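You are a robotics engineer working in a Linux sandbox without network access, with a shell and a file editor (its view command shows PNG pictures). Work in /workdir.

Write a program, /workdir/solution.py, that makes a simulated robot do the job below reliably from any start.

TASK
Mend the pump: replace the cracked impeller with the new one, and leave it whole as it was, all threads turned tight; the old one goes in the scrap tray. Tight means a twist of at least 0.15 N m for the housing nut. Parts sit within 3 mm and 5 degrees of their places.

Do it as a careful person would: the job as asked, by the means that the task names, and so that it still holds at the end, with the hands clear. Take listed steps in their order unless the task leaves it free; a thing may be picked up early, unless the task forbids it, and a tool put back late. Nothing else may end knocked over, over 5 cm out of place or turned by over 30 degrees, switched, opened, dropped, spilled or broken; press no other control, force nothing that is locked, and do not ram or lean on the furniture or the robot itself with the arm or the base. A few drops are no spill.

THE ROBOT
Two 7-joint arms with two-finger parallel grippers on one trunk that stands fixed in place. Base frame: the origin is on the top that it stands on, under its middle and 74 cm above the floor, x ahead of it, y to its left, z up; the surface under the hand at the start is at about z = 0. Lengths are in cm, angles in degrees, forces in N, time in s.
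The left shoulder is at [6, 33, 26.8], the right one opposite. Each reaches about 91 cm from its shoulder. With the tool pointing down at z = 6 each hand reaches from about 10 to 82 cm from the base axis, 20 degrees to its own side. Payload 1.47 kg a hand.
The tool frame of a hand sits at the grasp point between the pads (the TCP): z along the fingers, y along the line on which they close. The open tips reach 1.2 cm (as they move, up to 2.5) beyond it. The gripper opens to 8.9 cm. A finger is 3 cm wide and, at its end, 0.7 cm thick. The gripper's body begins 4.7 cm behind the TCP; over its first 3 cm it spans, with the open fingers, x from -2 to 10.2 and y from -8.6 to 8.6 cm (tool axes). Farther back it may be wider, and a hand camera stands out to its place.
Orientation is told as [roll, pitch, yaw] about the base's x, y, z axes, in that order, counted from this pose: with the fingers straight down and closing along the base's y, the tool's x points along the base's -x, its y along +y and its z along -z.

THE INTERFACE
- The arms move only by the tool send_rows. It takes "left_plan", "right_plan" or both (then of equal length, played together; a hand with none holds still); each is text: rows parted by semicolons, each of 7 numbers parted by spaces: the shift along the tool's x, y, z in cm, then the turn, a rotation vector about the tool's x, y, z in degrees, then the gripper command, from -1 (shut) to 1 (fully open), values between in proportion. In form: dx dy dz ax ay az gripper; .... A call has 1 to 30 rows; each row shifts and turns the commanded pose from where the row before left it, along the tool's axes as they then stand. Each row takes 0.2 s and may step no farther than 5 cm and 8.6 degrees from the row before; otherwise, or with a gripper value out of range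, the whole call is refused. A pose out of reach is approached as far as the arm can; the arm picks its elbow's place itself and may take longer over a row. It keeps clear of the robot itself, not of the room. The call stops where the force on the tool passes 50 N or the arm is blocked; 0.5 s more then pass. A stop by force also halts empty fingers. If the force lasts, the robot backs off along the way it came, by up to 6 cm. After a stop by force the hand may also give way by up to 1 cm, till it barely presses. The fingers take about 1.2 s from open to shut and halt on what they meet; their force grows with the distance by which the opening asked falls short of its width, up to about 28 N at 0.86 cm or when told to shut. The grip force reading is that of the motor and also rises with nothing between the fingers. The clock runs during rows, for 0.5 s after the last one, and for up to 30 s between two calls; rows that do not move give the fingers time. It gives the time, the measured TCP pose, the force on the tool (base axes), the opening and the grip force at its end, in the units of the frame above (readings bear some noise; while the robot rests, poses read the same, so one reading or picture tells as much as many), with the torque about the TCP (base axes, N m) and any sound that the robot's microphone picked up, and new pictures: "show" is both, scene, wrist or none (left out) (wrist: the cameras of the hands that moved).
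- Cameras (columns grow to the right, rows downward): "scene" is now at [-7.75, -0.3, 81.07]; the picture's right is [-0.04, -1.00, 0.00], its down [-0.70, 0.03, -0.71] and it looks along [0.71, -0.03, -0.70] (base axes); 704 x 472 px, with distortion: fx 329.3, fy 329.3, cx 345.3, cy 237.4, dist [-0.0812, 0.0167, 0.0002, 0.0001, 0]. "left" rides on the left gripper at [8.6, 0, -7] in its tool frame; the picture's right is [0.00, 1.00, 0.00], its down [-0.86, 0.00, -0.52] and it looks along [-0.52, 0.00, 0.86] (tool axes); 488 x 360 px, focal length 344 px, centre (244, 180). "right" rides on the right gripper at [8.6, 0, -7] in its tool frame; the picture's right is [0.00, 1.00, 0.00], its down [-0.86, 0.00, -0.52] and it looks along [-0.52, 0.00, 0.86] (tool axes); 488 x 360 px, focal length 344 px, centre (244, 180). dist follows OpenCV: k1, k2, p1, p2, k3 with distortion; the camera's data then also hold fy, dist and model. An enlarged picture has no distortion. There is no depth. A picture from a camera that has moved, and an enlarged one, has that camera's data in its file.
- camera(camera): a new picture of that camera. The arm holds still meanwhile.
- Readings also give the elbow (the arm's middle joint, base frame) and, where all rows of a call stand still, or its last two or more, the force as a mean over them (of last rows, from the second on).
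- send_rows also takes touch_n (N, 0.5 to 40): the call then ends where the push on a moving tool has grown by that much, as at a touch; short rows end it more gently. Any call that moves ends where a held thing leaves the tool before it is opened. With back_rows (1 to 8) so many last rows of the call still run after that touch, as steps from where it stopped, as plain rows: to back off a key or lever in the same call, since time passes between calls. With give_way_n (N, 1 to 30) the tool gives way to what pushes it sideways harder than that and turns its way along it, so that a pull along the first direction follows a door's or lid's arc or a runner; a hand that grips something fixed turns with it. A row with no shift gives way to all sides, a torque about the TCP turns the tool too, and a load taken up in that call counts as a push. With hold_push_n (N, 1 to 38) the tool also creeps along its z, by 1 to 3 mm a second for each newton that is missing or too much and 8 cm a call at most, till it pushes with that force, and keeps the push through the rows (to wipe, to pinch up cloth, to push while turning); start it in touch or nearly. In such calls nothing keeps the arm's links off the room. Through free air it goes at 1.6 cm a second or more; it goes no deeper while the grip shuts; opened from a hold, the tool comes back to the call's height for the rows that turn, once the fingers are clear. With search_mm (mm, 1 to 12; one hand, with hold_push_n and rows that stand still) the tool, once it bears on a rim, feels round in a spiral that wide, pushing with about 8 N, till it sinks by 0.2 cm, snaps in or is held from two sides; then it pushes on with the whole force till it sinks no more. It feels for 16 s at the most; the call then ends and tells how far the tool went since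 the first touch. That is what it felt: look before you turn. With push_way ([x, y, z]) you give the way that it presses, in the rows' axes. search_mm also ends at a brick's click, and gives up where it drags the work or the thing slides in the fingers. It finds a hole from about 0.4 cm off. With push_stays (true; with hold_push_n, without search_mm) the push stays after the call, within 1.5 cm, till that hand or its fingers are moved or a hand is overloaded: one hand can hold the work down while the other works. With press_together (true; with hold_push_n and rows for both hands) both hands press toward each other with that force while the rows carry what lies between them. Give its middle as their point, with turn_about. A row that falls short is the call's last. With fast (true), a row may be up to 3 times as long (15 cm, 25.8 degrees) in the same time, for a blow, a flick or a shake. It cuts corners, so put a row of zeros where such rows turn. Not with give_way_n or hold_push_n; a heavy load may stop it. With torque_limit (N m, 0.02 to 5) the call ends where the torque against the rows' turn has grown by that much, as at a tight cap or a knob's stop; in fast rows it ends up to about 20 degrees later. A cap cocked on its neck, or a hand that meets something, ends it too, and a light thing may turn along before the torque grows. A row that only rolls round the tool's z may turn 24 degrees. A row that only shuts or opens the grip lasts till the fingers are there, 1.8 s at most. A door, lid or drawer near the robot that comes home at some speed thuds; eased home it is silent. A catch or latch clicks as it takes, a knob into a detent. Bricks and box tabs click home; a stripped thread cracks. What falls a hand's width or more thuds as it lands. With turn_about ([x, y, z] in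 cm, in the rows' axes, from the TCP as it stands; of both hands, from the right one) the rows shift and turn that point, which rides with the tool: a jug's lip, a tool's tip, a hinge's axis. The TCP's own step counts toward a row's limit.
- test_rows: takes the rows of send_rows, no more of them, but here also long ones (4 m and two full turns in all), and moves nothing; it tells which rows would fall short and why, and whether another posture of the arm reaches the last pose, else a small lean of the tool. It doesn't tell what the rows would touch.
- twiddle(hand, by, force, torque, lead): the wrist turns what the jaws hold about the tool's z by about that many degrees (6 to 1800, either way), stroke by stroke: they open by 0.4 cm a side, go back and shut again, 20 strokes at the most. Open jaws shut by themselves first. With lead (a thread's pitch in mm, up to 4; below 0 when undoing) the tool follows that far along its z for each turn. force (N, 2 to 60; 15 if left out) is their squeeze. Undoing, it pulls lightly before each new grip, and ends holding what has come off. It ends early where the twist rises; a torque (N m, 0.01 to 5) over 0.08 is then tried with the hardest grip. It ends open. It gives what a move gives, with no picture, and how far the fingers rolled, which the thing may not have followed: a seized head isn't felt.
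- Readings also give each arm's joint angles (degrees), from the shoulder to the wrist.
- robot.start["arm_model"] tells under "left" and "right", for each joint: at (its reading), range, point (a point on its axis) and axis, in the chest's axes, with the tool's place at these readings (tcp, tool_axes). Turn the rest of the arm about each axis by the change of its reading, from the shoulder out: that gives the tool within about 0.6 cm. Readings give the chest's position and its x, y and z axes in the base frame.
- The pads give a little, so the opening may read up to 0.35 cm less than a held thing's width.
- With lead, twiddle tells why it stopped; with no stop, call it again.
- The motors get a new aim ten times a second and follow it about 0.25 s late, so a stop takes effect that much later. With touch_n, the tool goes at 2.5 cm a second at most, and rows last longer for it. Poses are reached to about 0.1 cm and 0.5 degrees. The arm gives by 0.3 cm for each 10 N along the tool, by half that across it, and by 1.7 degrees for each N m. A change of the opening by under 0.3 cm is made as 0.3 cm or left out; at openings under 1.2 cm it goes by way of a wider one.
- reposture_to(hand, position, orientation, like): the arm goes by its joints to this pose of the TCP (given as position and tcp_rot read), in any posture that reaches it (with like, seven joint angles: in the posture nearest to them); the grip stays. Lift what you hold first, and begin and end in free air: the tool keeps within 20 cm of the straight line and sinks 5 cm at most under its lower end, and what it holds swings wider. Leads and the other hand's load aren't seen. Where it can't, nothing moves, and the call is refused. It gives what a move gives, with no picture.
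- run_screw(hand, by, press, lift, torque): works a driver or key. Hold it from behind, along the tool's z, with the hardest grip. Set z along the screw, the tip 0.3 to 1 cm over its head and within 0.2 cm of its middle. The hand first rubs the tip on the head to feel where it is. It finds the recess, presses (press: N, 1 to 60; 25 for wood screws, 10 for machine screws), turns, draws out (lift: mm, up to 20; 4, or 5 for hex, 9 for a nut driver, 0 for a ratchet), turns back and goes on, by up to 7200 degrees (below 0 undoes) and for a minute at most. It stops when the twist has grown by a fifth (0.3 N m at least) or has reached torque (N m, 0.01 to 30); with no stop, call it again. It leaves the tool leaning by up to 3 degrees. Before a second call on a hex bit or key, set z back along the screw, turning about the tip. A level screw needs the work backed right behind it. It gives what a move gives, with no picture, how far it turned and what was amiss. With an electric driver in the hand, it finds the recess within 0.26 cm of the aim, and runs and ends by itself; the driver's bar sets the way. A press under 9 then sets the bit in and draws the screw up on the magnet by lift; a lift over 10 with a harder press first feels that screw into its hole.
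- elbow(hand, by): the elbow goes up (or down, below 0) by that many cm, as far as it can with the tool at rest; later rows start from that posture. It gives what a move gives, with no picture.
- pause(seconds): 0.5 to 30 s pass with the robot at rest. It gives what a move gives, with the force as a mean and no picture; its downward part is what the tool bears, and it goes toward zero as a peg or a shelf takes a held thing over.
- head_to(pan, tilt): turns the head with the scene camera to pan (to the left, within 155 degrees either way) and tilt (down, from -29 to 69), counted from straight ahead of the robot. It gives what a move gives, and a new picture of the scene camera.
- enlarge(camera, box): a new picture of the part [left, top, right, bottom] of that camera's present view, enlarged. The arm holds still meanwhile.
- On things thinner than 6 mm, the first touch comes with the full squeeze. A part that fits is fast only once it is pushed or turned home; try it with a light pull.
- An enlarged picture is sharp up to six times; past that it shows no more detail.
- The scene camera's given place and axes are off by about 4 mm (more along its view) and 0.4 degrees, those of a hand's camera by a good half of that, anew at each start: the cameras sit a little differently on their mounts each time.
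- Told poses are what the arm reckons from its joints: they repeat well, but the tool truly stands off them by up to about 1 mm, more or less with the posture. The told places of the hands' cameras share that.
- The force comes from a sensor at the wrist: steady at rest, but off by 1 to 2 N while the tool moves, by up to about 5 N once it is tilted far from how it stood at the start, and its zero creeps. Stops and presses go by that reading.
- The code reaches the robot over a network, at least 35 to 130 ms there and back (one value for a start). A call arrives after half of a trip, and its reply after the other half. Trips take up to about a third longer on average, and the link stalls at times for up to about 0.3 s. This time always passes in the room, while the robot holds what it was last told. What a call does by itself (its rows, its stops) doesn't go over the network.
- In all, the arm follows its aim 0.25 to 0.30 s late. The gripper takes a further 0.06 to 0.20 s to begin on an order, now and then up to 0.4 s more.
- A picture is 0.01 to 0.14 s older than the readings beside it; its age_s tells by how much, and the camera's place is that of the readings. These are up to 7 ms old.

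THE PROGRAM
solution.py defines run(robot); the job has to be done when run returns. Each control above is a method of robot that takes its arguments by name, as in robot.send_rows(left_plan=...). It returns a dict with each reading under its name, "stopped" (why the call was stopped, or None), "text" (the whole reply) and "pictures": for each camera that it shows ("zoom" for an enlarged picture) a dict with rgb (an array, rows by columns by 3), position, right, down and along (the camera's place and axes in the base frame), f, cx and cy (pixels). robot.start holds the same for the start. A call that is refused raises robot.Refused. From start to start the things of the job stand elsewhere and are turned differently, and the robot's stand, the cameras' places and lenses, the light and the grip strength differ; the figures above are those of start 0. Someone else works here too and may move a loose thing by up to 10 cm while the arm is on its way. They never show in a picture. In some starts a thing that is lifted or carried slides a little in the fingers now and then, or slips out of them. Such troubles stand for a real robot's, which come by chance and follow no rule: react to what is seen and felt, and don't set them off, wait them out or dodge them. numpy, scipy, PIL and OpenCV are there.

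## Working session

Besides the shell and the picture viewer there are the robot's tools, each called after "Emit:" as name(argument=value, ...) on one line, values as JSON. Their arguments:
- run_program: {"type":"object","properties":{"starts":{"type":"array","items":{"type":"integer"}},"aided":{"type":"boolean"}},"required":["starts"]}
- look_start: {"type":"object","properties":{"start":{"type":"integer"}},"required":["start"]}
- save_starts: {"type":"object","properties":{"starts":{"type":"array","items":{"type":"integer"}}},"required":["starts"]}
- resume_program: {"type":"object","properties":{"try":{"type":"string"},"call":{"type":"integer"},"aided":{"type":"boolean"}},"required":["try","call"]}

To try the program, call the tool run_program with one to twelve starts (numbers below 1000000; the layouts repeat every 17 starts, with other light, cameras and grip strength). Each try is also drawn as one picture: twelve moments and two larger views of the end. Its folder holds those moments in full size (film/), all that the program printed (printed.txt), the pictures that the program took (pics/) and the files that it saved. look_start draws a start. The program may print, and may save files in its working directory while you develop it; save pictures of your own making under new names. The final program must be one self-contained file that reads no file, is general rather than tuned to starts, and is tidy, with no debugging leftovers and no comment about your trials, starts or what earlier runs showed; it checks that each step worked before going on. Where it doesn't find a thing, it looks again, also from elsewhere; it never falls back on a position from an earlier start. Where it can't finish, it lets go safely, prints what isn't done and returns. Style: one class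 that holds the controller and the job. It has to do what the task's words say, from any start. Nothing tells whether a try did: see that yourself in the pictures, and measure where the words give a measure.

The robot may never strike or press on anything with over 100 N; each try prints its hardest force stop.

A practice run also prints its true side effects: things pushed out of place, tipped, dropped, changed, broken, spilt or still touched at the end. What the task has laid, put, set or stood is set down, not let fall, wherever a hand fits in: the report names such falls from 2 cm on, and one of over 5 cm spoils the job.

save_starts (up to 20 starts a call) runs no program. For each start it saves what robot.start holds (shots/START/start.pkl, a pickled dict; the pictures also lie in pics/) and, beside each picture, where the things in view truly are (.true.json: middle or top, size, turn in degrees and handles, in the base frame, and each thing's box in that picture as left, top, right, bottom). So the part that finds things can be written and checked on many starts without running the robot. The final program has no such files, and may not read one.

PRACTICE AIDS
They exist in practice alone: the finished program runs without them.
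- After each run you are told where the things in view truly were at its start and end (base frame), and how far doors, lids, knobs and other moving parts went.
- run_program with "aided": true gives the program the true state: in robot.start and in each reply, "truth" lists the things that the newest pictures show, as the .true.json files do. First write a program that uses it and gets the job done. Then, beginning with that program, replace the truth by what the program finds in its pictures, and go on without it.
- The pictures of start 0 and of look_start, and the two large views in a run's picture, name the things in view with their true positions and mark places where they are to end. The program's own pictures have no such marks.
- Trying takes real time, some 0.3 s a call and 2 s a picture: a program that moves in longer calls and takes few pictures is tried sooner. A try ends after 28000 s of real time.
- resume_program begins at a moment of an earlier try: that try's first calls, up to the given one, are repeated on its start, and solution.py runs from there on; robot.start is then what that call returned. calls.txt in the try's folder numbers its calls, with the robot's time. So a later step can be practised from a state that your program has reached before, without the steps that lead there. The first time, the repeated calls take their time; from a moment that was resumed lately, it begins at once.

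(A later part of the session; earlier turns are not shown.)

```bash
cd /workdir && sed -n 318,535p src/job.py
```

```text
                return
        self.find_pump()
        raise LookupError('the views of the pump do not agree')

    def see_pump(self, yaw):
        """Measures the pump from above, looking past what the hand holds."""
        for radius, height in ((2, 22), (12, 27), (2, 22)):
            pump = self.lying['pump']
            self.go(pose_at(pump[:2] + 3 * heading(yaw), height, yaw))
            pose, quality = self.match(self.look_at('pump', pump, radius - 2), 'pump', [pump], radius, 4 * radius)
            if .35 < quality <= .6 and apart(pose, pump) < .3:
                return
            if quality > .6:
                self.lying['pump'] = pose
                if radius == 2:
                    return
        self.find_pump()
        raise LookupError('the pump is not where it was seen')

    def see_held(self):
        """Measures how the part sits in the fingers."""
        hand, guess = self.measured(self.hand), self.held_pose
        view = self.look_at(self.held, guess, 1.2)
        pose, quality = self.match(view, self.held, [raised(guess, by) for by in (0, -.5, .5)], .8, 10, ALL)
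        if np.linalg.norm(pose[4:] - hand[4:]) < 2.5:
            pose = fit([view], kind(self.held)['shape'], np.r_[pose[:4], hand[4:]], LEVEL)[0]
        if quality > .6:
            self.grasp = compose(inverse(hand), pose)

    def see_fitted(self, name):
        """How high over its seat the part is seen; None if it is not on or just over it."""
        seat = self.seat_pose(name)
        view = self.look_at(name, seat, 1.5)
        pose, quality = self.match(view, name, [raised(seat, by) for by in (0, .6, 1.2, 1.9)], .6, free=ALL)
        if quality > .6 and apart(pose, seat) < .6 and tilt(pose) < 10:
            ray = backed(pose, kind(name)['height'])[:3] - view['eye']
            return float(pose[2] - seat[2] + ray[2] * (ray[:2] @ (seat - pose)[:2]) / (ray[:2] @ ray[:2] + 10))
        return None

    def tumbles(self, name, guess, eye):
        """Poses of a part that lies any way up, on the ground or the pump, where the eye sees the guess."""
        part, ray = kind(name), middle_of(name, guess) - eye
        for angle, count in ATTITUDES if name in NUTS else ATTITUDES[:4]:
            for lean in angle * heading(np.arange(count) * 360 / count):
                pose = pose_at((0, 0), 0, guess[3], lean)
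                rest = middle_of(name, pose)[2] - lowest(part['shape'], pose) + self.ground_at(guess)
                for z in np.arange(rest, 15, 1.8):
                    middle = eye + ray * (z - eye[2]) / ray[2]
                    if z == rest or apart(middle, self.lying['pump']) < 10:
                        yield pose + [*(middle - middle_of(name, pose)), 0, 0, 0]

    def could_be(self, name, view, pose):
        """Whether what the view shows at that pose has the thing's colour, and is not one of the other nuts."""
        middle = middle_of(name, pose)
        for other in NUTS if name in NUTS else ():
            at = self.seat_pose(other) if other in self.fitted else self.lying.get(other)
            if other != name and at is not None and apart(*project(view, [middle, middle_of(other, at)])) \
                    < 1.3 * view['f'] / np.linalg.norm(middle - view['eye']):
                return False
        half = .6 * kind(name)['radius']
        return coloured(name, *colours(view, ground(middle, middle[2], half, half / 5))).mean() > .25

    def see_lying(self, name, guess, radius):
        """Measures a loose thing near the guess; tells whether it is there."""
        view = self.look_at(name, guess, radius + .5)
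        flat = name == 'tray' or 'impeller' not in name and tilt(guess) < 2 and guess[2] < BOARD_TOP + .3
        likely = partial(self.could_be, name, view)
        pose, quality = self.match(view, name, [guess], radius, 360, FLAT if flat else ALL, likely)
        if name != 'tray' and quality < (SURE if name in NUTS else .82):
            other = self.match(view, name, list(self.tumbles(name, guess, view['eye'])), radius, 360, ALL, likely)
            pose, quality = other if other[1] > quality + .03 else (pose, quality)
        if quality > .7:
            self.lying[name] = pose
        return quality > .7

    def inspect(self, name, guess, radius):
        """Takes a hand's camera over the guess to look for the thing within the radius of it."""
        for hand in self.hands_for(guess):
            self.use(hand)
            goal = self.choose([leaned(hand, pose_at(guess, guess[2] + 12 + radius, yaw), by, guess[:3])
                                for yaw in range(0, 360, 30) for by in (-15, 0, 15, 30)], name)
            if goal is not None:
                if not self.held:
                    self.opening[hand] = 8.9
                self.go(goal)
                return self.see_lying(name, guess, radius)
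        return False

    def guesses(self, view, name):
        """Upright poses on the ground where the view may show the thing."""
        poses = [pose_at(place, self.ground_at(place)) for place in self.sightings(view, name)]
        return [pose for pose in poses if self.could_be(name, view, pose)][:5]

    def look_round(self, name, last):
        """Looks for the thing to all sides from over the pump, first toward where it was."""
        pump = self.lying['pump']
        for yaw in bearing(last[:2] - pump[:2]) + self.veer + np.array([0, 60, -60, 120, -120, 180]):
            if self.try_go(wound(self.hand, pose_at(pump, 28, yaw))):
                view = view_of(self.call('camera', camera=self.hand)['pictures'][self.hand], self.mount[self.hand])
                if any(self.see_lying(name, guess, 2 + kind(name)['radius'] / 2) for guess in self.guesses(view, name)):
                    return True
        return False

    def find(self, name):
        """Finds a loose thing: where it was, else from over the pump, else farther about, else from the head."""
        last = self.lying.get(name, self.lying['pump'])
        if name in self.lying and name != 'tray' and apart(last, self.seat_pose(name)) < 4:
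            self.use(self.worker)
            self.see_pump(self.work_yaw(name, range(0, 360, 30)))
            if self.see_fitted(name) is not None:
                del self.lying[name]
                self.fitted.add(name)
                raise LookupError('the %s is on its seat' % name)
        if name in self.lying and self.inspect(name, last, 3):
            return
        self.use(self.hand if self.held else self.worker)
        if self.look_round(name, last) or self.inspect(name, last, 11):
            return
        self.survey()
        if not any(self.inspect(name, guess, 3) for guess in self.guesses(self.scene, name)):
            raise LookupError('the %s is not in sight' % name)

    # ---- taking and putting

    def close_on(self, name, goal, pose):
        """Lowers the open hand round the part, which has that pose, and grips it."""
        if not (self.move(backed(goal, .3), 1.5, touch_n=6) and self.move(goal, .3, touch_n=6)):
            self.move(backed(self.pose, .15))
        if np.linalg.norm((self.pose - goal)[:3]) > .65 or abs(self.grip(0) - kind(name)['width']) > .4:
            self.grip(kind(name)['opening'])
            self.move(backed(goal, 5))
            self.lose(name, pose, 'was missed by the fingers')
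        self.held, self.grasp = name, compose(inverse(self.measured(self.hand)), pose)
        self.grasp[1] = 0

    def holds(self, name, pose):
        """Poses of the hand round the lying part, each with what speaks against it."""
        hand, part = self.hand, kind(name)
        waist = backed(pose, part['waist'])[:3]
        if tilt(pose) < TOPPLED:
            for yaw in range(0, 360, 45 if 'impeller' in name else 20):
                hold = pose_at((0, 0), part['grip'], yaw)
                at_seat = strain(hand, wound(hand, compose(self.seat_pose(name), hold)))
                for by in (-30, -20, -10, 0, 10, 20, 30):
                    yield leaned(hand, compose(pose, hold), by, waist), \
                        abs(by) / 10 + at_seat * (name == 'housing' and hand == self.worker)
            return
        # Leaned far enough toward the part's top, the hand can give it a quarter turn as it sets it down.
        for top in [bearing(axes(pose)[:, 2])] if tilt(pose) < 180 - TOPPLED else range(0, 360, 30):
            for back, by, against in ((0, 60, 0), (180, 30, 0), (0, 30, 12), (0, 0, 15), (180, 0, 15)):
                hold = pose_at(waist, waist[2] + finger_reach(part['width']) - .35 * part['width'], top + back)
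                yield swung(hold, [*(by * heading(top + 90)), 0], waist), against

    def pick_up(self, name):
        if self.held == name:
            return
        self.find(name)
        part, pose = kind(name), self.lying[name]
        floor = lowest(part['shape'], pose) + .1
        for hand in self.hands_for(pose):
            self.use(hand)
            holds, against = zip(*self.holds(name, pose))
            goal = self.choose([raised(hold, max(0, floor - lowest(fingers(part['width']), hold))) for hold in holds],
                               name, extra=against)
            if goal is not None:
                break
        else:
            raise LookupError('no hand finds a way to the %s' % name)
        self.opening[hand] = part['opening']
        self.go(backed(goal, 5.5))
        shift = self.see_lying(name, pose, 1) and middle_of(name, self.lying[name]) - middle_of(name, pose)
        if shift is False or np.linalg.norm(shift) > 1.2 or axes(pose)[:, 2] @ axes(self.lying[name])[:, 2] < .95:
            raise LookupError('the %s is not where it was seen' % name)
        goal[:3] += shift
        self.go(backed(goal, 4))
        self.close_on(name, goal, self.lying[name])
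        del self.lying[name]
        self.move(raised(self.pose, 3), 1)

    def let_go(self, opening):
        pose, self.held = self.held_pose, None
        self.grip(opening)
        self.move(backed(self.pose, 4.5), 1.5)
        return pose

    def set_down(self, places):
        """Sets the held part on the best of the places that the hand can reach, as upright as it can."""
        name, part = self.held, kind(self.held)
        self.see_held()
        goals, against = [], []
        for (rank, place), yaw in product(enumerate(places), range(0, 360, 30)):
            hold = compose(pose_at(place, place[2], yaw), inverse(self.grasp))
            ways = [(leaned(self.hand, hold, by, place), by / 10) for by in range(0, 31 if 'impeller' in name else 1, 10)]
            if tilt(self.grasp) > TOPPLED:
                ways += [(swung(hold, by * axes(hold)[:, 1], place), abs(by) / 7) for by in (-90, 90, 180)]
            for goal, extra in ways:
                goals.append(raised(goal, place[2] - lowest(part['shape'], compose(goal, self.grasp))))
                against.append(extra + rank / 2)
        goal = self.choose(goals, name, extra=against)
        if goal is None:
            raise LookupError('the %s hand finds no place for the %s' % (self.hand, name))
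        self.go(raised(goal, 5.5))
        if self.move(raised(goal, 1), .5, touch_n=2.5) and not self.move(raised(goal, -1.5), .1, touch_n=2):
            self.lying[name] = self.let_go(part['width'] + 1.3)
        else:
            self.move(raised(goal, 5.5))
            self.free_room[np.linalg.norm(self.grid[..., :2] - goal[:2], axis=2) < 5] = 0
            raise LookupError('the place for the %s is not as it was seen' % name)

    def set_aside(self):
        self.set_down(self.free_spots(self.held))

    def fetch(self, name):
        """Gets the part squarely into the working hand, if need be by setting it down and taking it anew."""
        for limit in (6, 6, 15, 15, 15):
            self.pick_up(name)
            self.see_held()
            if self.hand == self.worker and tilt(self.grasp) < limit:
```

```bash
cd /workdir && cat src/geo.py src/shapes.py
```

```text
"""Mends the pump: nuts and housing off, impeller swapped, housing and nuts back on.

Lengths are in cm and angles in degrees. A pose, of a hand or of a part, is
[x, y, z, yaw, lean about x, lean about y]; a hand's yaw counts whole turns.
A part's pose is that of the middle of its foot.
"""
from functools import partial
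from itertools import product

import cv2
import numpy as np
from scipy.spatial.transform import Rotation

SIDE = {'left': 1, 'right': -1}
UP = np.array([0., 0., 1.])
FLIP = np.diag([-1., 1., -1.])      # the tool's axes at yaw 0, fingers down
ALL, LEVEL, FLAT = [0, 1, 2, 3, 4, 5], [0, 1, 2, 3], [0, 1, 3]     # the free terms of a fit
TRAVEL, PARKED = 20., 33.           # heights of the TCP: over the kit, over everything
OPEN_PLACE = (32., 0.)              # ahead of the trunk, where either hand can turn freely
ROLL = 145                          # how far the wrist rolls to either side of its middle
MAP_MIDDLE, MAP_HALF, CELL = (45., 0.), 65., .5
SURE = .93                          # the share of confirmed edges that leaves no doubt
TOPPLED = 50                        # the tilt from which a part has to be stood up
ATTEMPTS = 8


# ---------------------------------------------------------------- geometry

def turn(vector):
    return Rotation.from_rotvec(vector, degrees=True).as_matrix()


def heading(angle):
    return np.stack([np.cos(np.radians(angle)), np.sin(np.radians(angle))], -1)


def bearing(vector):
    return np.degrees(np.arctan2(vector[1], vector[0]))


def nearest(angle, to, period=360.):
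    """The angle, shifted by whole periods to lie nearest to another."""
    return angle - period * np.round((angle - to) / period)


def apart(a, b):
    return float(np.hypot(a[0] - b[0], a[1] - b[1]))


def pose_at(place, z, yaw=0., lean=(0., 0.)):
    return np.array([place[0], place[1], z, yaw, lean[0], lean[1]], float)


def raised(pose, by):
    return pose + [0, 0, by, 0, 0, 0]


def backed(pose, by):
    """The pose moved along its own upward axis."""
    return pose + np.r_[by * axes(pose)[:, 2], 0, 0, 0]


def axes(pose):
    return turn([pose[4], pose[5], 0]) @ turn([0, 0, pose[3]])


def tilt(pose):
    return float(np.hypot(pose[4], pose[5]))


def pose_of(place, rotation, yaw_near=0.):
    hinge = np.cross(UP, rotation[:, 2])
    sine = np.linalg.norm(hinge)
    lean = (hinge / sine if sine > 1e-9 else np.array([1., 0, 0])) \
        * np.degrees(np.arctan2(sine, rotation[2, 2]))
    yaw = bearing(turn(lean).T @ rotation[:, 0])
    return pose_at(place, place[2], nearest(yaw, yaw_near), lean)


def compose(a, b):
    """Pose b, given in the frame of pose a, in the frame that a is given in."""
    return pose_of(a[:3] + axes(a) @ b[:3], axes(a) @ axes(b), a[3] + b[3])


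def inverse(pose):
    return pose_of(-pose[:3] @ axes(pose), axes(pose).T, -pose[3])


def finger_reach(width):
    """How far the finger tips stand beyond the TCP at this opening."""
    return float(np.interp(width, [0, 2.2, 3.6, 5.3, 6.7, 8.9], [2.47, 2.56, 2.49, 2.27, 1.98, 1.29]))


def shoulder(hand):
    return np.array([6., 33. * SIDE[hand], 26.8])


def middle_yaw(hand, place):
    """The yaw that puts the wrist's roll in the middle of its range at this place."""
    return bearing(place[:2] - shoulder(hand)[:2]) + 180 * SIDE[hand]


def wound(hand, pose):
    """The pose with its yaw brought into the wrist's range."""
    return pose_at(pose, pose[2], nearest(pose[3], middle_yaw(hand, pose)), pose[4:])


def carried_to(hand, pose, place, z):
    """An upright pose at that place with about the same roll of the wrist."""
    roll = np.clip(pose[3] - middle_yaw(hand, pose), -ROLL, ROLL)
    return pose_at(place, z, middle_yaw(hand, place) + roll)


def swung(pose, vector, about):
    """The pose turned by a rotation vector about a point."""
    rotation = turn(vector)
    return pose_of(about[:3] + rotation @ (pose[:3] - about[:3]), rotation @ axes(pose), pose[3] + vector[2])


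def leaned(hand, pose, by, about):
    """The pose leaned toward the shoulder, about a point."""
    return swung(pose, [*(-by * heading(middle_yaw(hand, pose) - 90)), 0], about)


def wrist(hand, pose):
    """Where the forearm ends."""
    axis, out = axes(pose)[:, 2], np.r_[-heading(middle_yaw(hand, pose)), 0]
    aside = out - axis * (axis @ out)
    return pose[:3] + 24.7 * axis - 7.6 * aside / np.linalg.norm(aside)


def stretch(hand, pose):
    """How far the wrist lies beyond an easy reach; the arm gives out at about 4."""
    return np.linalg.norm(wrist(hand, pose) - shoulder(hand)) - 60


def strain(hand, pose):
    """How awkward the pose is for the arm: 0 is easy, 10 or more is at its limit."""
    near = 30 - apart(pose, shoulder(hand))
    twist = abs(pose[3] - middle_yaw(hand, pose)) - ROLL
    camera = pose[:3] + axes(pose) @ [-9, 0, 8]
    cramp = 24 - min(apart(camera, post) for post in (*map(shoulder, SIDE), (0, 0)))
    return np.maximum([stretch(hand, pose), near, twist, cramp], 0) ** 2 @ [1 / 2, 1 / 8, 1 / 40, 1 / 16]


def lofted(hand, pose):
    """The pose drawn back to the height for travel, and leaned as far as the arm needs to reach that."""
    rise = max(0, TRAVEL - pose[2])
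    pose = backed(pose, rise / axes(pose)[2, 2]) if tilt(pose) < 45 else raised(pose, rise)
    while stretch(hand, pose) > 2 and tilt(pose) < 40:
        pose = leaned(hand, pose, 3, pose[:3])
    return pose


def place_strain(hand, place):
    """How awkward it is for the arm to reach down to the place."""
    return min(strain(hand, pose_at(place, 14, middle_yaw(hand, place) + roll)) for roll in (-90, 0, 90))


def line(start, end, step, degrees=8.3):
    change = end - start
    count = int(np.ceil(max(1, np.linalg.norm(change[:3]) / step, np.linalg.norm(change[3:]) / degrees)))
    return [start + change * (k + 1) / count for k in range(count)]


def arc(hand, start, end, step):
    """Poses from start to end along a bow round the shoulder."""
    ends = [[apart(pose, shoulder(hand)), bearing(pose[:2] - shoulder(hand)[:2])] for pose in (start, end)]
    swing = np.radians(abs(ends[1][1] - ends[0][1])) * max(ends[0][0], ends[1][0])
    length = np.linalg.norm([swing, ends[1][0] - ends[0][0], end[2] - start[2]])
    count = max(len(line(start, end, step)), int(np.ceil(length / step)))
    return [np.r_[shoulder(hand)[:2] + radius * heading(angle), pose[2:]] for (radius, angle), pose
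            in zip(np.linspace(*ends, count + 1)[1:], np.linspace(start, end, count + 1)[1:])]


def route(hand, start, goal, step):
    """Poses from start to goal that pass over the kit and end slowly."""
    near, poses = backed(goal, .3), [start]
    if apart(start, goal) > 2 or abs(start[3] - goal[3]) > 20:
        up, over = lofted(hand, start), lofted(hand, near)
        poses += line(start, up, step)
        if abs(up[2] - over[2]) > 8:
            low = min(up, over, key=lambda pose: pose[2])
            inward = max(0, apart(low, shoulder(hand)) - 50) * heading(middle_yaw(hand, low))
            poses += arc(hand, up, pose_at(low[:2] + inward, max(up[2], over[2]), low[3]), step)
        poses += arc(hand, poses[-1], over, step)
    return poses[1:] + line(poses[-1], near, step) + [goal, goal]


def thinned(poses, count):
    """No more than that many of the poses: the corners of their path and an even spread."""
    poses = np.array(poses)
    while len(poses) > count:
        steps, skips = (np.linalg.norm((poses[k:] - poses[:-k]) * [1, 1, 1, .3, .3, .3], axis=1) for k in (1, 2))
        poses = np.delete(poses, 1 + np.argmin(steps[1:] + steps[:-1] - .97 * skips), 0)
    return poses


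def rows_text(poses, width):
    """The rows that lead through the poses, from the first on, with this opening."""
    rows = []
    for start, end in zip(poses, poses[1:]):
        tool = axes(start) @ FLIP
        spin = Rotation.from_matrix(tool.T @ axes(end) @ FLIP).as_rotvec(degrees=True)
        rows.append([*((end[:3] - start[:3]) @ tool), *spin, np.clip(width / 4.45 - 1, -1, 1)])
    return ';'.join(' '.join('%.4f' % number for number in row) for row in rows)


def hand_points(width):
    """Points on the underside of the hand, in the frame of its pose."""
    half = width / 2
    finger = [(x, side * y, z) for side in (1, -1) for x, y, z in
              [(x, y, -finger_reach(width)) for x in (-1, 1) for y in (half, half + .8)]
              + [(x, y, z) for x in (-1.5, 1.5) for y, z in ((half + 1.5, 0), (half + 4.2, 3.5))]]
    body = [(x, y, z) for x in (-11, -7, -3, 2) for y in (-4.5, 0, 4.5) for z in (4.7, 9)]
    neck = [(*(5 * heading(angle)), z) for angle in range(0, 360, 60) for z in (11, 16, 21)]
    return np.array(finger + body + neck, float)


def lowest(shape, pose):
    """The height of the shape's lowest point."""
    up = axes(pose)[2]
    return pose[2] + min((outline @ up[:2]).min() + min(bottom * up[2], top * up[2]) for outline, bottom, top in shape)


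def gaps(shape, pose, points):
    """About how far each point lies outside the shape; below 0 inside."""
    local = (points - pose[:3]) @ axes(pose)
    return np.min([(local @ normals.T - limits).max(1) for normals, limits in map(faces, shape)], 0)


def faces(prism):
    outline, bottom, top = prism
    side = np.roll(outline, -1, 0) - outline
    normals = side[:, ::-1] * [1, -1] / np.linalg.norm(side, axis=1, keepdims=True)
    return (np.vstack([np.c_[normals, np.zeros(len(side))], UP, -UP]),
            np.r_[(normals * outline).sum(1), top, -bottom])


# ---------------------------------------------------------------- the kit's shapes
# A shape is a list of upright convex prisms (outline, bottom, top); one without height is a mark.

def disc(radius, bottom, top, at=(0, 0)):
    return radius * heading(np.arange(0, 360, 10)) + at, bottom, top


def ring(radius, z, at=(0, 0)):
    return disc(radius, z + .02, z + .02, at)


def block(x, y, bottom, top, yaw=0.):
    corners = np.array([[x[0], y[0]], [x[1], y[0]], [x[1], y[1]], [x[0], y[1]]])
    return corners @ turn([0, 0, yaw])[:2, :2].T, bottom, top


def flange(corner, bottom, top):
    return np.vstack([stud + corner * heading(bearing(stud) + np.linspace(-60, 60, 9))
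                      for stud in STUDS]), bottom, top


def shifted(shape, at, z):
    return [(outline + at, bottom + z, top + z) for outline, bottom, top in shape]


def fingers(width):
    """The fingers in the frame of the hand's pose."""
    sections = (1.2, .9, -finger_reach(width), 1), (1.5, 1.4, -.3, 4), (1.5, 3, 2.8, 6)
    return [block((-half, half), sorted([side * width / 2, side * (width / 2 + thick)]), bottom, top)
            for side in (1, -1) for half, thick, bottom, top in sections]


BOARD_TOP = .9
STUDS = 4.6 * heading(np.array([0., 120., 240.]))
PITCH = .1
# Heights over the pump's foot.
PLATE_TOP, SHAFT_TOP, NUT_SEAT, STUD_TOP = 6.6, 8.6, 9.7, 10.9

# Twists on a nut in N m: it bears on the housing, it is surely tight, it has had enough.
SNUG, TIGHT, ENOUGH = .11, .2, .25

NUT = [disc(1.1, .7, 1.92), disc(.79, 0, .7), ring(.315, 1.92)]
HOUSING = [disc(3.06, 0, 2.45), flange(.89, 2.45, 3.1), disc(1.09, 3.4, 4.75), ring(1.39, 3.1)] \
    + [ring(.37, 3.1, stud) for stud in STUDS]
IMPELLER = [disc(1.3, 0, 2.2), ring(.82, 2.2), ring(.64, 2.19)] \
    + [block((1.2, 2.2), (-.16, .16), 0, 2.2, yaw) for yaw in range(0, 360, 45)] \
    + [disc(.225, 0, 2.2, 2.28 * heading(yaw)) for yaw in range(0, 360, 45)]
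BARE_PUMP = [block((-6.5, 6.5), (-8, 8), 0, 2), flange(.89, 5.9, 6.5), disc(2.95, 6.5, PLATE_TOP),
             disc(.58, PLATE_TOP, SHAFT_TOP)] \
    + [disc(.3, 6.5, STUD_TOP - .3, stud) for stud in STUDS] \
    + [disc(.2, STUD_TOP - .3, STUD_TOP, stud) for stud in STUDS]
TRAY = [(np.vstack([corner + 1.2 * heading(yaw + np.linspace(0, 90, 7)) for corner, yaw in
                    (((4.3, 5.3), 0), ((-4.3, 5.3), 90), ((-4.3, -5.3), 180), ((4.3, -5.3), 270))]), 0, 2.8)]

# What the hand has to keep clear of.
PUMP_BULK = [BARE_PUMP[0], block((-3, 3), (-8, 8), 0, 6), flange(1.2, 0, 11.7)]
TRAY_BULK = [block((-5.5, 5.5), (-6.5, 6.5), 0, .4)] \
    + [block((5.1, 5.5), (-6.5, 6.5), 0, 2.8, yaw) for yaw in (0, 180)] \
    + [block((6.1, 6.5), (-5.5, 5.5), 0, 2.8, yaw) for yaw in (90, 270)]

NUTS = ['first nut', 'second nut', 'third nut']
# period: of the yaw (0: round); grip and waist: the heights of the TCP and of the gripped band over
# the foot; width: across that band; opening: of the fingers as they come.
KINDS = {
    'nut': dict(shape=NUT, bulk=[disc(1.2, 0, 1.9)], radius=1.2, height=1.9, period=0,
                grip=3.1, waist=1.3, width=2.2, opening=4.2),
    'housing': dict(shape=HOUSING, bulk=[flange(.9, 0, 4.8)], radius=5.5, height=4.8, period=120,
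                    grip=6., waist=4.2, width=2.15, opening=4.4),
    'impeller': dict(shape=IMPELLER, bulk=[disc(2.5, 0, 2.2)], radius=2.5, height=2.2, period=45,
                     grip=2.65, waist=1.1, width=4.85, opening=6.6),
    'tray': dict(shape=TRAY, bulk=TRAY_BULK, radius=8.5, height=2.8, period=180, opening=8.9),
    'pump': dict(shape=BARE_PUMP, bulk=PUMP_BULK, radius=8., height=11.6, period=360, opening=8.9),
}


# The leans in which a part may come to lie: (tilt, number of directions).
ATTITUDES = (0, 1), (18, 6), (45, 8), (90, 14), (155, 6), (180, 1)


def kind(name):
    return KINDS[name.split()[-1]]


def middle_of(name, pose):
    return backed(pose, kind(name)['height'] / 2)[:3]
```

```bash
cd /workdir && cat src/vision.py; for f in dev/build.py dev/shim.py dev/lib.py dev/drop.py dev/ed.py; do echo "== $f"; cat $f; done
```

```text
# ---------------------------------------------------------------- seeing
# A view is a dict: a picture with its camera's place ('eye') and axes, and the shapes that
# stand in the way ('covers', each with its pose).

def view_of(picture, mount=np.zeros(6), covers=()):
    frame = np.column_stack([picture['right'], picture['down'], picture['along']]).astype(float)
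    told = dict(picture, eye=np.array(picture['position'], float), frame=frame, covers=list(covers),
                image=cv2.GaussianBlur(np.sqrt(np.float32(picture['rgb']) + 10), (0, 0), .8))
    return remounted(told, mount)


def remounted(view, mount):
    """The view with its camera shifted and turned about its own axes."""
    return dict(view, eye=view['eye'] + view['frame'] @ mount[:3], frame=view['frame'] @ turn(mount[3:]))


def project(view, points):
    local = (np.asarray(points, float) - view['eye']) @ view['frame']
    x, y = np.moveaxis(local[..., :2] / np.maximum(local[..., 2:], .1), -1, 0)
    if view.get('dist') is not None:
        k1, k2, p1, p2, k3 = view['dist']
        r2 = np.minimum(x * x + y * y, 3)
        bulge = 1 + r2 * (k1 + r2 * (k2 + r2 * k3))
        x, y = (x * bulge + 2 * p1 * x * y + p2 * (r2 + 2 * x * x),
                y * bulge + 2 * p2 * x * y + p1 * (r2 + 2 * y * y))
    return np.stack([view['cx'] + view['f'] * x, view['cy'] + view.get('fy', view['f']) * y], -1)


def in_frame(view, pixels, margin=3):
    size = np.array(view['rgb'].shape[1::-1])
    return ((pixels > margin) & (pixels < size - margin)).all(-1)


def sample(image, pixels):
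    return cv2.remap(image, np.float32(pixels - .5), None, cv2.INTER_LINEAR, borderMode=cv2.BORDER_REPLICATE)


def ground(centre, z, half, cell):
    """A square grid of points at height z, indexed [x, y]."""
    steps = np.arange(-round(half / cell), round(half / cell) + 1) * cell
    x, y = np.meshgrid(centre[0] + steps, centre[1] + steps, indexing='ij')
    return np.stack([x, y, np.full_like(x, z)], -1)


def blocked(prism, points, eye):
    """Which of the points the prism hides from the eye."""
    normals, limits = faces(prism)
    room, rate = limits - points @ normals.T, (eye - points) @ normals.T + 1e-12
    enter = np.where(rate < 0, room / rate, 0).max(1)
    leave = np.where(rate > 0, room / rate, 1).min(1)
    return np.maximum(enter, 0) < leave


def seen_edges(view, shape, pose, gap=.15):
    """Points on the edges that the view shows of the shape, and their directions, in its frame."""
    rotation = axes(pose)
    eye = (view['eye'] - pose[:3]) @ rotation
    found = []
    for owner, (outline, bottom, top) in enumerate(shape):
        side = np.roll(outline, -1, 0) - outline
        length = np.linalg.norm(side, axis=1)
        facing = (side[:, ::-1] * [1, -1] * (eye[:2] - outline)).sum(1) > 0
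        ends = np.cumsum(length)
        along = np.arange(gap / 2, ends[-1], gap)
        k = np.searchsorted(ends, along)
        way = side[k] / length[k, None]
        place = outline[k] + way * (along - ends[k] + length[k])[:, None]
        rims = [(top - .01, eye[2] > top), (bottom + .01, eye[2] < bottom)]
        for z, in_sight in rims if top > bottom else rims[:1]:
            found += [[*p, z, *w, 0, owner] for p, w, front in zip(place, way, facing[k])
                      if in_sight or front and top > bottom]
        found += [[*corner, z, 0, 0, 1, owner] for corner in outline[facing != np.roll(facing, 1)]
                  for z in np.arange(bottom + gap, top - gap / 2, gap)]
    found = np.array(found)
    points, world = found[:, :3], found[:, :3] @ rotation.T + pose[:3]
    keep = in_frame(view, project(view, world))
    for owner, prism in enumerate(shape):
        if prism[2] > prism[1]:
            keep &= ~blocked(prism, points, eye) | (found[:, 6] == owner)
    for cover, at in view['covers']:
        for prism in cover:
            keep &= ~blocked(prism, (world - at[:3]) @ axes(at), (view['eye'] - at[:3]) @ axes(at))
    return points[keep], found[keep, 3:6]


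def best_matches(view, shape, poses, radius, cell=.08, count=1):
    """Slides each of the poses over the level within the radius; gives the best (score, pose) pairs."""
    size = max(np.abs(prism[0]).max() for prism in shape) + 3
    level = np.mean([p[2] + max(prism[2] for prism in shape) * axes(p)[2, 2] * .8 for p in poses])
    grid = ground(poses[0], level, radius + size, cell)
    pixels = project(view, grid)
    scale = cell * view['f'] / np.linalg.norm(view['eye'] - poses[0][:3])
    flat = sample(cv2.GaussianBlur(view['image'], (0, 0), .4 * scale), pixels)
    gx, gy = cv2.Sobel(flat, -1, 0, 1, scale=1 / 8), cv2.Sobel(flat, -1, 1, 0, scale=1 / 8)
    field = np.dstack([(gx * gx - gy * gy).sum(2), 2 * (gx * gy).sum(2)])
    field *= (in_frame(view, pixels) / ((gx * gx + gy * gy).sum(2) + .1))[..., None]
    field = cv2.GaussianBlur(np.float32(field), (0, 0), .8)
    n = round(size / cell)
    offsets = ground((0, 0), 0, (len(grid) // 2 - n) * cell, cell)
    matches = []
    for pose in poses:
        points, ways = seen_edges(view, shape, pose, 2 * cell)
        if len(points) < 10:
            continue
        rays = np.stack([points, points + .01 * ways]) @ axes(pose).T + pose[:3] - view['eye']
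        start, end = (view['eye'] + rays * ((level - view['eye'][2]) / rays[..., 2:]))[..., :2]
        cells = np.round((start - poses[0][:2]) / cell).astype(int)
        inside = (np.abs(cells) <= n).all(1)
        template = np.zeros((2 * n + 1, 2 * n + 1, 2), np.float32)
        np.add.at(template, tuple(cells[inside].T + n),
                  -heading(2 * bearing((end - start)[inside].T)) / len(points))
        score = cv2.matchTemplate(field, template, cv2.TM_CCORR)
        score[np.linalg.norm(offsets, axis=2) > radius] = -1
        for _ in range(count):
            peak = np.unravel_index(score.argmax(), score.shape)
            matches.append((float(score[peak]), pose + [*offsets[peak], 0, 0, 0]))
            score[np.linalg.norm(offsets - offsets[peak], axis=2) < 1] = -1
    return sorted(matches, key=lambda match: -match[0])


def edge_marks(view, shape, pose, reach):
    """Pairs the shape's edge points with the picture's edges that lie within reach of them."""
    points, ways = seen_edges(view, shape, pose)
    if len(points) < 12:
        return None
    world = points @ axes(pose).T + pose[:3]
    pixels = project(view, world)
    along = project(view, world + .01 * ways @ axes(pose).T) - pixels
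    along /= np.linalg.norm(along, axis=1, keepdims=True) + 1e-12
    across = along[:, ::-1] * [1, -1]
    scale = view['f'] / ((world - view['eye']) @ view['frame'][:, 2])
    span = max(2.5, reach * scale.mean())
    steps = np.arange(-np.ceil(span) - 1, np.ceil(span) + 1.1, .5)
    line = pixels[:, None] + steps[:, None] * across[:, None]
    profile = sum(sample(view['image'], line + k * along[:, None]) for k in (-1, 0, 1)) / 3
    slope = np.linalg.norm(np.gradient(profile, .5, axis=1), axis=2)
    before, middle, after = slope[:, :-2], slope[:, 1:-1], slope[:, 2:]
    peak = (middle >= before) & (middle > after) & (middle > .15)
    merit = peak * middle / (middle + .6) * np.exp(-(steps[1:-1] / span) ** 2)
    at = np.arange(len(points)), merit.argmax(1)
    bend = np.minimum(before[at] - 2 * middle[at] + after[at], -1e-6)
    offset = steps[1:-1][at[1]] + np.clip((before[at] - after[at]) / bend / 4, -.25, .25)
    weight = peak[at] * middle[at] / (middle[at] + .4)
    return points, pixels + offset[:, None] * across, across / scale[:, None], weight


def fit(views, shape, pose, free, reaches=(.3, .15, .08, .05), calibrate=False):
    """Draws the shape onto the edges in the views, by the free terms of its pose and, on request,
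    the camera's mount. Gives the pose, the share of its edges that are confirmed, and the mount."""
    pose, mount = np.array(pose, float), np.zeros(6)

    def unpack(change):
        step = np.zeros(6)
        step[free] = change[:len(free)]
        rotation = turn([step[4], step[5], 0]) @ axes(pose) @ turn([0, 0, step[3]])
        return (pose_of(pose[:3] + step[:3], rotation, pose[3]),
                mount + change[len(free):] if calibrate else mount)

    def misses(at, on):
        rotation = axes(at)
        return np.concatenate([
            ((project(remounted(view, on), points @ rotation.T + at[:3]) - pixels) * across).sum(1)
            for view, (points, pixels, across, _) in zip(views, marks)])

    size = len(free) + 6 * calibrate
    stiffness = np.r_[np.full(len(free), 1e-4), np.full(6 * calibrate, .3)]
    for reach in reaches:
        marks = [edge_marks(remounted(view, mount), shape, pose, reach) for view in views]
        if any(mark is None for mark in marks):
            return pose, 0., mount
        weight = np.concatenate([mark[3] for mark in marks])
        miss, change = misses(pose, mount), np.zeros(size)
        slopes = np.column_stack([(misses(*unpack(step)) - miss) * 100 for step in np.eye(size) / 100])
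        pull = stiffness * np.r_[np.zeros(len(free)), mount][:size]
        for spread in reach * np.array([1, .5, .3, .3, .3]):
            trust = weight / (1 + ((miss + slopes @ change) / spread) ** 2)
            change = -np.linalg.solve(slopes.T * trust @ slopes + np.diag(stiffness),
                                      slopes.T @ (trust * miss) + pull)
        pose, mount = unpack(change)
    return pose, float(np.mean((np.abs(misses(pose, mount)) < .06) & (weight > 0))), mount


def colours(view, grid):
    """Hue (degrees), saturation and value at the grid's points; the value is 0 outside the picture."""
    pixels = project(view, grid)
    rgb = sample(np.float32(view['rgb']), pixels) * in_frame(view, pixels)[..., None]
    return np.moveaxis(cv2.cvtColor(np.float32(rgb / 255), cv2.COLOR_RGB2HSV), 2, 0)


def coloured(name, hue, saturation, value):
    """Where a thing of that name could be, by its colour."""
    if name == 'board':
        return (hue > 85) & (hue < 185) & (saturation > .07) & (value > .12)
    if name == 'tray':
        return ((hue < 13) | (hue > 340)) & (saturation > .45) & (value > .2)
    if name == 'new impeller':
        return (hue > 200) & (hue < 250) & (saturation > .3) & (value > .1)
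    if name == 'old impeller':
        return (value > 0) & (value < .36) & (saturation < .6)
    if name in NUTS:
        return (value > .15) & (saturation < .38)
    return (hue > 13) & (hue < 50) & (saturation > .35)


def morphed(mask, how, cells):
    kernel = cv2.getStructuringElement(cv2.MORPH_ELLIPSE, (cells, cells))
    return cv2.morphologyEx(np.uint8(mask), how, kernel) > 0


def patches(mask):
    """The mask's connected patches, the largest first."""
    count, labels, stats, _ = cv2.connectedComponentsWithStats(np.uint8(mask))
    return [labels == k + 1 for k in np.argsort(-stats[1:, cv2.CC_STAT_AREA])[:40]]


def hull(mask):
    outline = cv2.convexHull(cv2.findNonZero(np.uint8(mask)))
    return cv2.fillConvexPoly(np.zeros(mask.shape, np.uint8), outline, 1) > 0


def room_within(mask):
    return cv2.distanceTransform(np.uint8(mask), cv2.DIST_L2, 5) * CELL


== dev/build.py
import sys, base64, zlib, argparse
p = argparse.ArgumentParser(); p.add_argument('--final', action='store_true'); p.add_argument('--ck'); p.add_argument('--first', type=int, default=0); p.add_argument('--last', type=int, default=99); p.add_argument('--extra'); p.add_argument('--watch', default='')
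a = p.parse_args()
s = ''.join(open(f'/workdir/src/{f}.py').read() for f in ('geo', 'shapes', 'vision', 'job'))
if not a.final:
    s += '\nRESUME = %r\nFIRST, LAST = %d, %d\nWATCH = %r\n' % (base64.b64encode(zlib.compress(open(a.ck, 'rb').read())).decode() if a.ck else None, a.first, a.last, a.watch.split())
    s += open('/workdir/dev/shim.py').read()
    if a.extra: s += open(a.extra).read()
compile(s, 'solution.py', 'exec')
open('/workdir/solution.py', 'w').write(s)
== dev/shim.py


# ================= development shim (not part of the final program)
import pickle, traceback, os, time, sys
np.set_printoptions(precision=2, suppress=True, linewidth=200)
_log = open('log.txt', 'w'); _n = [0]; _pic = [0]; _seen = set()
def L(*a):
    _log.write(' '.join(str(np.round(x, 3)) if isinstance(x, (float, np.floating)) else str(x) for x in a) + '\n'); _log.flush()
class Spy:
    def __init__(s, robot): s.r = robot; s.start = robot.start; s.Refused = robot.Refused; s.m = None; s.truth = robot.start.get('truth')
    def __getattr__(s, name):
        def f(**k):
            r = getattr(s.r, name)(**k); _n[0] += 1
            if r.get('truth') and name in ('enlarge', 'camera'):
                t = r['truth']; t = t['things'] if isinstance(t, dict) else t
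                now = ['%s %s t%s y%s' % (x['name'], x['centre'], x.get('tilt'), x.get('yaw')) for x in t if 'centre' in x]
                new = [x for x in now if x not in _seen]; _seen.update(new)
                if new: L('    TRUTH', '; '.join(new))
            if name in ('enlarge', 'camera'): return r
            h = k.get('hand') or ('left' if 'left_plan' in k else 'right')
            skip = ('left_', 'right_', 'chest', 'head', 'clock', 'right joints', 'left joints', 'stops so far')
            extra = [l.replace('the force on the tool changed by as much as was asked; the commanded pose now lies on the row', 'TOUCH|').split('|')[0][:200] for l in r['text'].split('\n') if l and not l.startswith(skip)]
            if name == 'test_rows':
                if 'short' in r['text']: L('   test', extra)
                return r
            o = {a: b for a, b in k.items() if 'plan' not in a and a != 'hand'}
            L('  ', _n[0], name[:4], r['clock'], h[0], r[h+'_position'], r[h+'_tcp_rot'], 'F', r[h+'_wrist_force'], 'Tz', r[h+'_wrist_torque'][2], 'w', r[h+'_width'], 'j7', r[h+'_joint angles'][6], ('foot %.2f' % (compose(pose_of(np.array(r[h+'_position']), Rotation.from_euler('xyz', r[h+'_tcp_rot'], degrees=True).as_matrix()), s.m.grasp)[2] - s.m.seat_pose(s.m.held)[2])) if s.m and s.m.held else '', o or '', extra or '')
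            return r
        return f
def _wrap(name, show=False):
    f = getattr(PumpMender, name)
    def g(self, *a, **k):
        L('>', name, *[x for x in a if isinstance(x, (str, float, int))])
        r = f(self, *a, **k)
        if name == 'see_held': L('    grasp', self.grasp)
        if name == 'calibrate': L('    mount', self.mount[self.hand])
        if name == 'foot_height': L('    foot', float(r))
        if name == 'choose': L('    goal', r, 'cost', float(self.cost(r, a[1])) if r is not None else '')
        if name in ('roll_range', 'feel_twist', 'see_fitted'): L('    ->', name, np.array(r))
        return r
    setattr(PumpMender, name, g)
for _name in vars(PumpMender).copy():
    if _name in 'see_held calibrate choose put_on see_pump find pick_up set_down let_go survey roll_range feel_twist ease see_fitted look_round inspect check_seated press_home run_down unscrew pull_off'.split() + WATCH: _wrap(_name)
_match = PumpMender.match
def _m(self, view, name, guesses, radius, *a, **k):
    t = time.time(); pose, q = _match(self, view, name, guesses, radius, *a, **k); guess = guesses[0]
    _pic[0] += 1
    L('    match', _pic[0], name, 'r', radius, pose, 'q %.2f' % q, 'moved', pose[:3]-guess[:3], '%.1fs' % (time.time()-t), 'n', len(guesses))
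    keep = {a: b for a, b in view.items() if a not in ('image', 'rgb')}
    keep['jpg'] = cv2.imencode('.jpg', view['rgb'], [1, 97])[1]
    with open('fits.pkl', 'ab') as f: pickle.dump(dict(n=_pic[0], view=keep, name=name, shape=self.shape_of(name), guess=guess, pose=pose, q=q, radius=radius, grasp=self.grasp, held=self.held, lying=dict(self.lying), fitted=set(self.fitted), count=len(guesses), hand=self.measured(self.hand) if self.hand else None), f)
    return pose, q
PumpMender.match = _m
def _save(m, k):
    d = {a: b for a, b in vars(m).items() if a not in ('robot', 'state', 'scene', 'grid')}
    d['lens'] = {h: ({a: b for a, b in v.items() if a not in ('image', 'rgb')}, p) for h, (v, p) in m.lens.items()}
    for a in ('board_room', 'free_room'):
        if d[a] is not None: d[a] = np.packbits(d[a] > 0)
    pickle.dump(d, open('ck%02d.pkl' % k, 'wb'))
def run(robot):
    spy = Spy(robot)
    if RESUME:
        import base64, zlib
        m = PumpMender.__new__(PumpMender); vars(m).update(pickle.loads(zlib.decompress(base64.b64decode(RESUME))))
        m.robot, m.state, m.grid, m.scene = spy, dict(robot.start), ground(MAP_MIDDLE, BOARD_TOP, MAP_HALF, CELL), None
        for v, _ in m.lens.values(): v['rgb'] = np.zeros((360, 488, 3), np.uint8)
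        n = len(m.grid)
        for a in ('board_room', 'free_room'): k = np.unpackbits(getattr(m, a))[:n*n].reshape(n, n) > 0; setattr(m, a, room_within(k) - room_within(~k) * (a == 'board_room'))
    else:
        m = PumpMender(spy)
    spy.m = m
    try:
        DRIVE(m)
    except Exception as e:
        L('EXC', traceback.format_exc()); print('EXC', repr(e), traceback.format_exc()[-300:] if not isinstance(e, (RuntimeError, LookupError)) or isinstance(e, (KeyError, IndexError)) else '')
    print('end', m.state['clock'])
_print = print
def print(*a):
    _print(*a); L('PRINT', *a)
    e = sys.exc_info()[1]
    if isinstance(e, (KeyError, IndexError)): _print(traceback.format_exc()[-500:])
def DRIVE(m):
    for k, step in enumerate(m.steps()):
        if k < FIRST: continue
        if k > LAST: break
        L('== step', k, step[0], 'call', _n[0], 'clock', m.state['clock']); _save(m, k)
        if not m.attempt(*step): print('GAVE UP', k); break
== dev/lib.py
import json, glob, time, sys, os
from PIL import Image
for _f in ('geo', 'shapes', 'vision'):
    exec(compile(open(f'/workdir/src/{_f}.py').read(), f'/workdir/src/{_f}.py', 'exec'))
np.set_printoptions(precision=3, suppress=True, linewidth=160)
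def load(path):
    c = json.load(open(path.replace('.png', '.json')))
    c['rgb'] = np.array(Image.open(path).convert('RGB'))
    return c
def draw(view, shape, pose, k=2, img=None, colour=(255, 0, 255)):
    im = cv2.resize(view['rgb'], None, fx=k, fy=k, interpolation=cv2.INTER_CUBIC) if img is None else img
    p, _ = seen_edges(view, shape, pose)
    for u, v in project(view, p @ axes(pose).T + pose[:3]) * k:
        cv2.circle(im, (int((u-.5)*8), int((v-.5)*8)), 7, colour, -1, cv2.LINE_AA, 3)
    return im
def sheet(ims, cols, out='/tmp/m.png'):
    h = max(i.shape[0] for i in ims); w = max(i.shape[1] for i in ims)
    S = np.zeros((h*((len(ims)+cols-1)//cols), w*cols, 3), np.uint8)
    for n, i in enumerate(ims): S[h*(n//cols):h*(n//cols)+i.shape[0], w*(n % cols):w*(n % cols)+i.shape[1]] = i
    Image.fromarray(S).save(out)
def audit(cases, names=None):
    """cases: (view, shape, pose). Per prism and rim: radial and height offsets of the picture's edges."""
    acc = {}
    for v, S, p in cases:
        m = edge_marks(v, S, p, .12)
        if m is None: continue
        pts, px, ac, w = m
        R = axes(p); f = lambda q: ((project(v, q @ R.T + p[:3]) - px)*ac).sum(1)
        r0 = f(pts)
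        for k, (o, b, t) in enumerate(S):
            side = np.roll(o, -1, 0)-o; L = np.linalg.norm(side, axis=1); n = side[:, ::-1]*[1, -1]/L[:, None]
            d = pts[:, :2] @ n.T - (n*o).sum(1); on = np.abs(d.max(1)) < 1e-4
            N = np.c_[n[d.argmax(1)], np.zeros(len(pts))]
            for tag, sel in (('top', np.abs(pts[:, 2]-t+.01) < 1e-4), ('bot', (np.abs(pts[:, 2]-b-.01) < 1e-4) & (t > b)), ('sil', (pts[:, 2] > b+.02) & (pts[:, 2] < t-.02))):
                i = on & sel
                if i.any(): acc.setdefault((names[k] if names else k, tag), []).append(np.c_[r0, (f(pts+.01*N)-r0)*100, (f(pts+[0, 0, .01])-r0)*100, w][i])
    for key, a in acc.items():
        a = np.vstack(a); x = np.zeros(2)
        for _ in range(10):
            w = a[:, 3]/(1+((a[:, 0]+a[:, 1:3] @ x)/.03)**2)
            x = -np.linalg.solve(a[:, 1:3].T*w @ a[:, 1:3]+np.eye(2)*.05, a[:, 1:3].T @ (w*a[:, 0]))
        print(key, len(a), 'dr %.3f dz %.3f' % tuple(x), 'inl %.2f w %.2f' % (np.mean((np.abs(a[:, 0]+a[:, 1:3] @ x) < .04) & (a[:, 3] > 0)), a[:, 3].mean()))
import pickle
def fits(path):
    out = []
    with open(path + '/fits.pkl', 'rb') as f:
        while True:
            try: d = pickle.load(f)
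            except EOFError: return out
            v = d['view']; v['rgb'] = cv2.imdecode(v['jpg'], 1)
            v['image'] = cv2.GaussianBlur(np.sqrt(np.float32(v['rgb']) + 10), (0, 0), .8)
            out.append(d)
exec(compile(open('/workdir/src/job.py').read(), '/workdir/src/job.py', 'exec'))
def checkpoint(path):
    m = PumpMender.__new__(PumpMender); vars(m).update(pickle.load(open(path, 'rb')))
    m.grid = ground(MAP_MIDDLE, BOARD_TOP, MAP_HALF, CELL); n = len(m.grid)
    for a in ('board_room', 'free_room'): k = np.unpackbits(getattr(m, a))[:n*n].reshape(n, n) > 0; setattr(m, a, room_within(k) - room_within(~k) * (a == 'board_room'))
    return m
def mapof(m, spots=(), k=3):
    im = np.zeros((*m.free_room.shape, 3), np.uint8); im[m.free_room > 0] = (150, 120, 80); im[m.board_room > 0] = (60, 110, 80)
    im = cv2.resize(im[::-1, ::-1], None, fx=k, fy=k, interpolation=cv2.INTER_NEAREST)
    P = lambda p: (int((m.grid[-1, -1, 1] - p[1]) / CELL * k), int((m.grid[-1, -1, 0] - p[0]) / CELL * k))
    for n, p in m.lying.items(): cv2.circle(im, P(p), int(kind(n)['radius'] / CELL * k), (255, 255, 255), 1)
    for h in SIDE: cv2.circle(im, P(shoulder(h)), int(8 / CELL * k), (200, 200, 255), 2)
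    for i, p in enumerate(spots): cv2.putText(im, str(i), P(p), 0, .4, (255, 255, 0))
    return im[120:, 100:-100]
== dev/drop.py
# practice only: opens the fingers while carrying, to try the recovery
_send = PumpMender.send
_rng = [None]; _lift = dict(name=None, path=0, at=0, count={})
def _s(self, poses, **options):
    if _rng[0] is None: _rng[0] = np.random.default_rng(int(self.lens['left'][0]['image'].sum() + self.aim['left'][0] * 1e3) + SALT)
    d = _lift
    if not self.held or self.held in self.fitted: d['name'] = None
    elif not options and self.held in DROPS and tilt(self.grasp) < 15:
        if d['name'] != self.held:
            n = d['count'][self.held] = d['count'].get(self.held, 0) + 1
            d.update(name=self.held, path=0, at=_rng[0].uniform(*RANGE) if n in DROPS[self.held] else 1e9)
        last = self.pose
        for k, p in enumerate(poses):
            step = np.linalg.norm((p - last)[:3])
            if d['path'] + step > d['at']:
                cut = last + (p - last) * (d['at'] - d['path']) / step; d['at'] = 1e9
                _send(self, list(poses[:k]) + [cut])
                L('DROP', self.held, self.held_pose); name, self.held = self.held, None
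                self.grip(kind(name)['width'] + 1.2); self.grip(0); self.held = name
                self.call('enlarge', camera='scene', box=[0, 0, 704, 472])
                return _send(self, [self.pose])
            d['path'] += step; last = p
    return _send(self, poses, **options)
PumpMender.send = _s
== dev/ed.py
def sub(path, a, b):
    path = '/workdir/src/%s.py' % path
    s = open(path).read(); assert s.count(a) == 1, (path, a, s.count(a)); open(path, 'w').write(s.replace(a, b))
def method(name, text, path='job'):
    """Replaces the def of that name (up to the next def, comment rule or class end)."""
    import re
    path = '/workdir/src/%s.py' % path
    s = open(path).read()
    m = re.search(r'^( *)def %s\(.*?(?=\n+(?:\1def |\1@|\1# ----|def |# ----|[A-Z_]+[ ,].*=)|\n*\Z)' % name, s, re.S | re.M)
    assert m, name
    open(path, 'w').write(s[:m.start()] + text.strip('\n') + s[m.end():] if text else s[:m.start()] + s[m.end():].lstrip('\n'))
```

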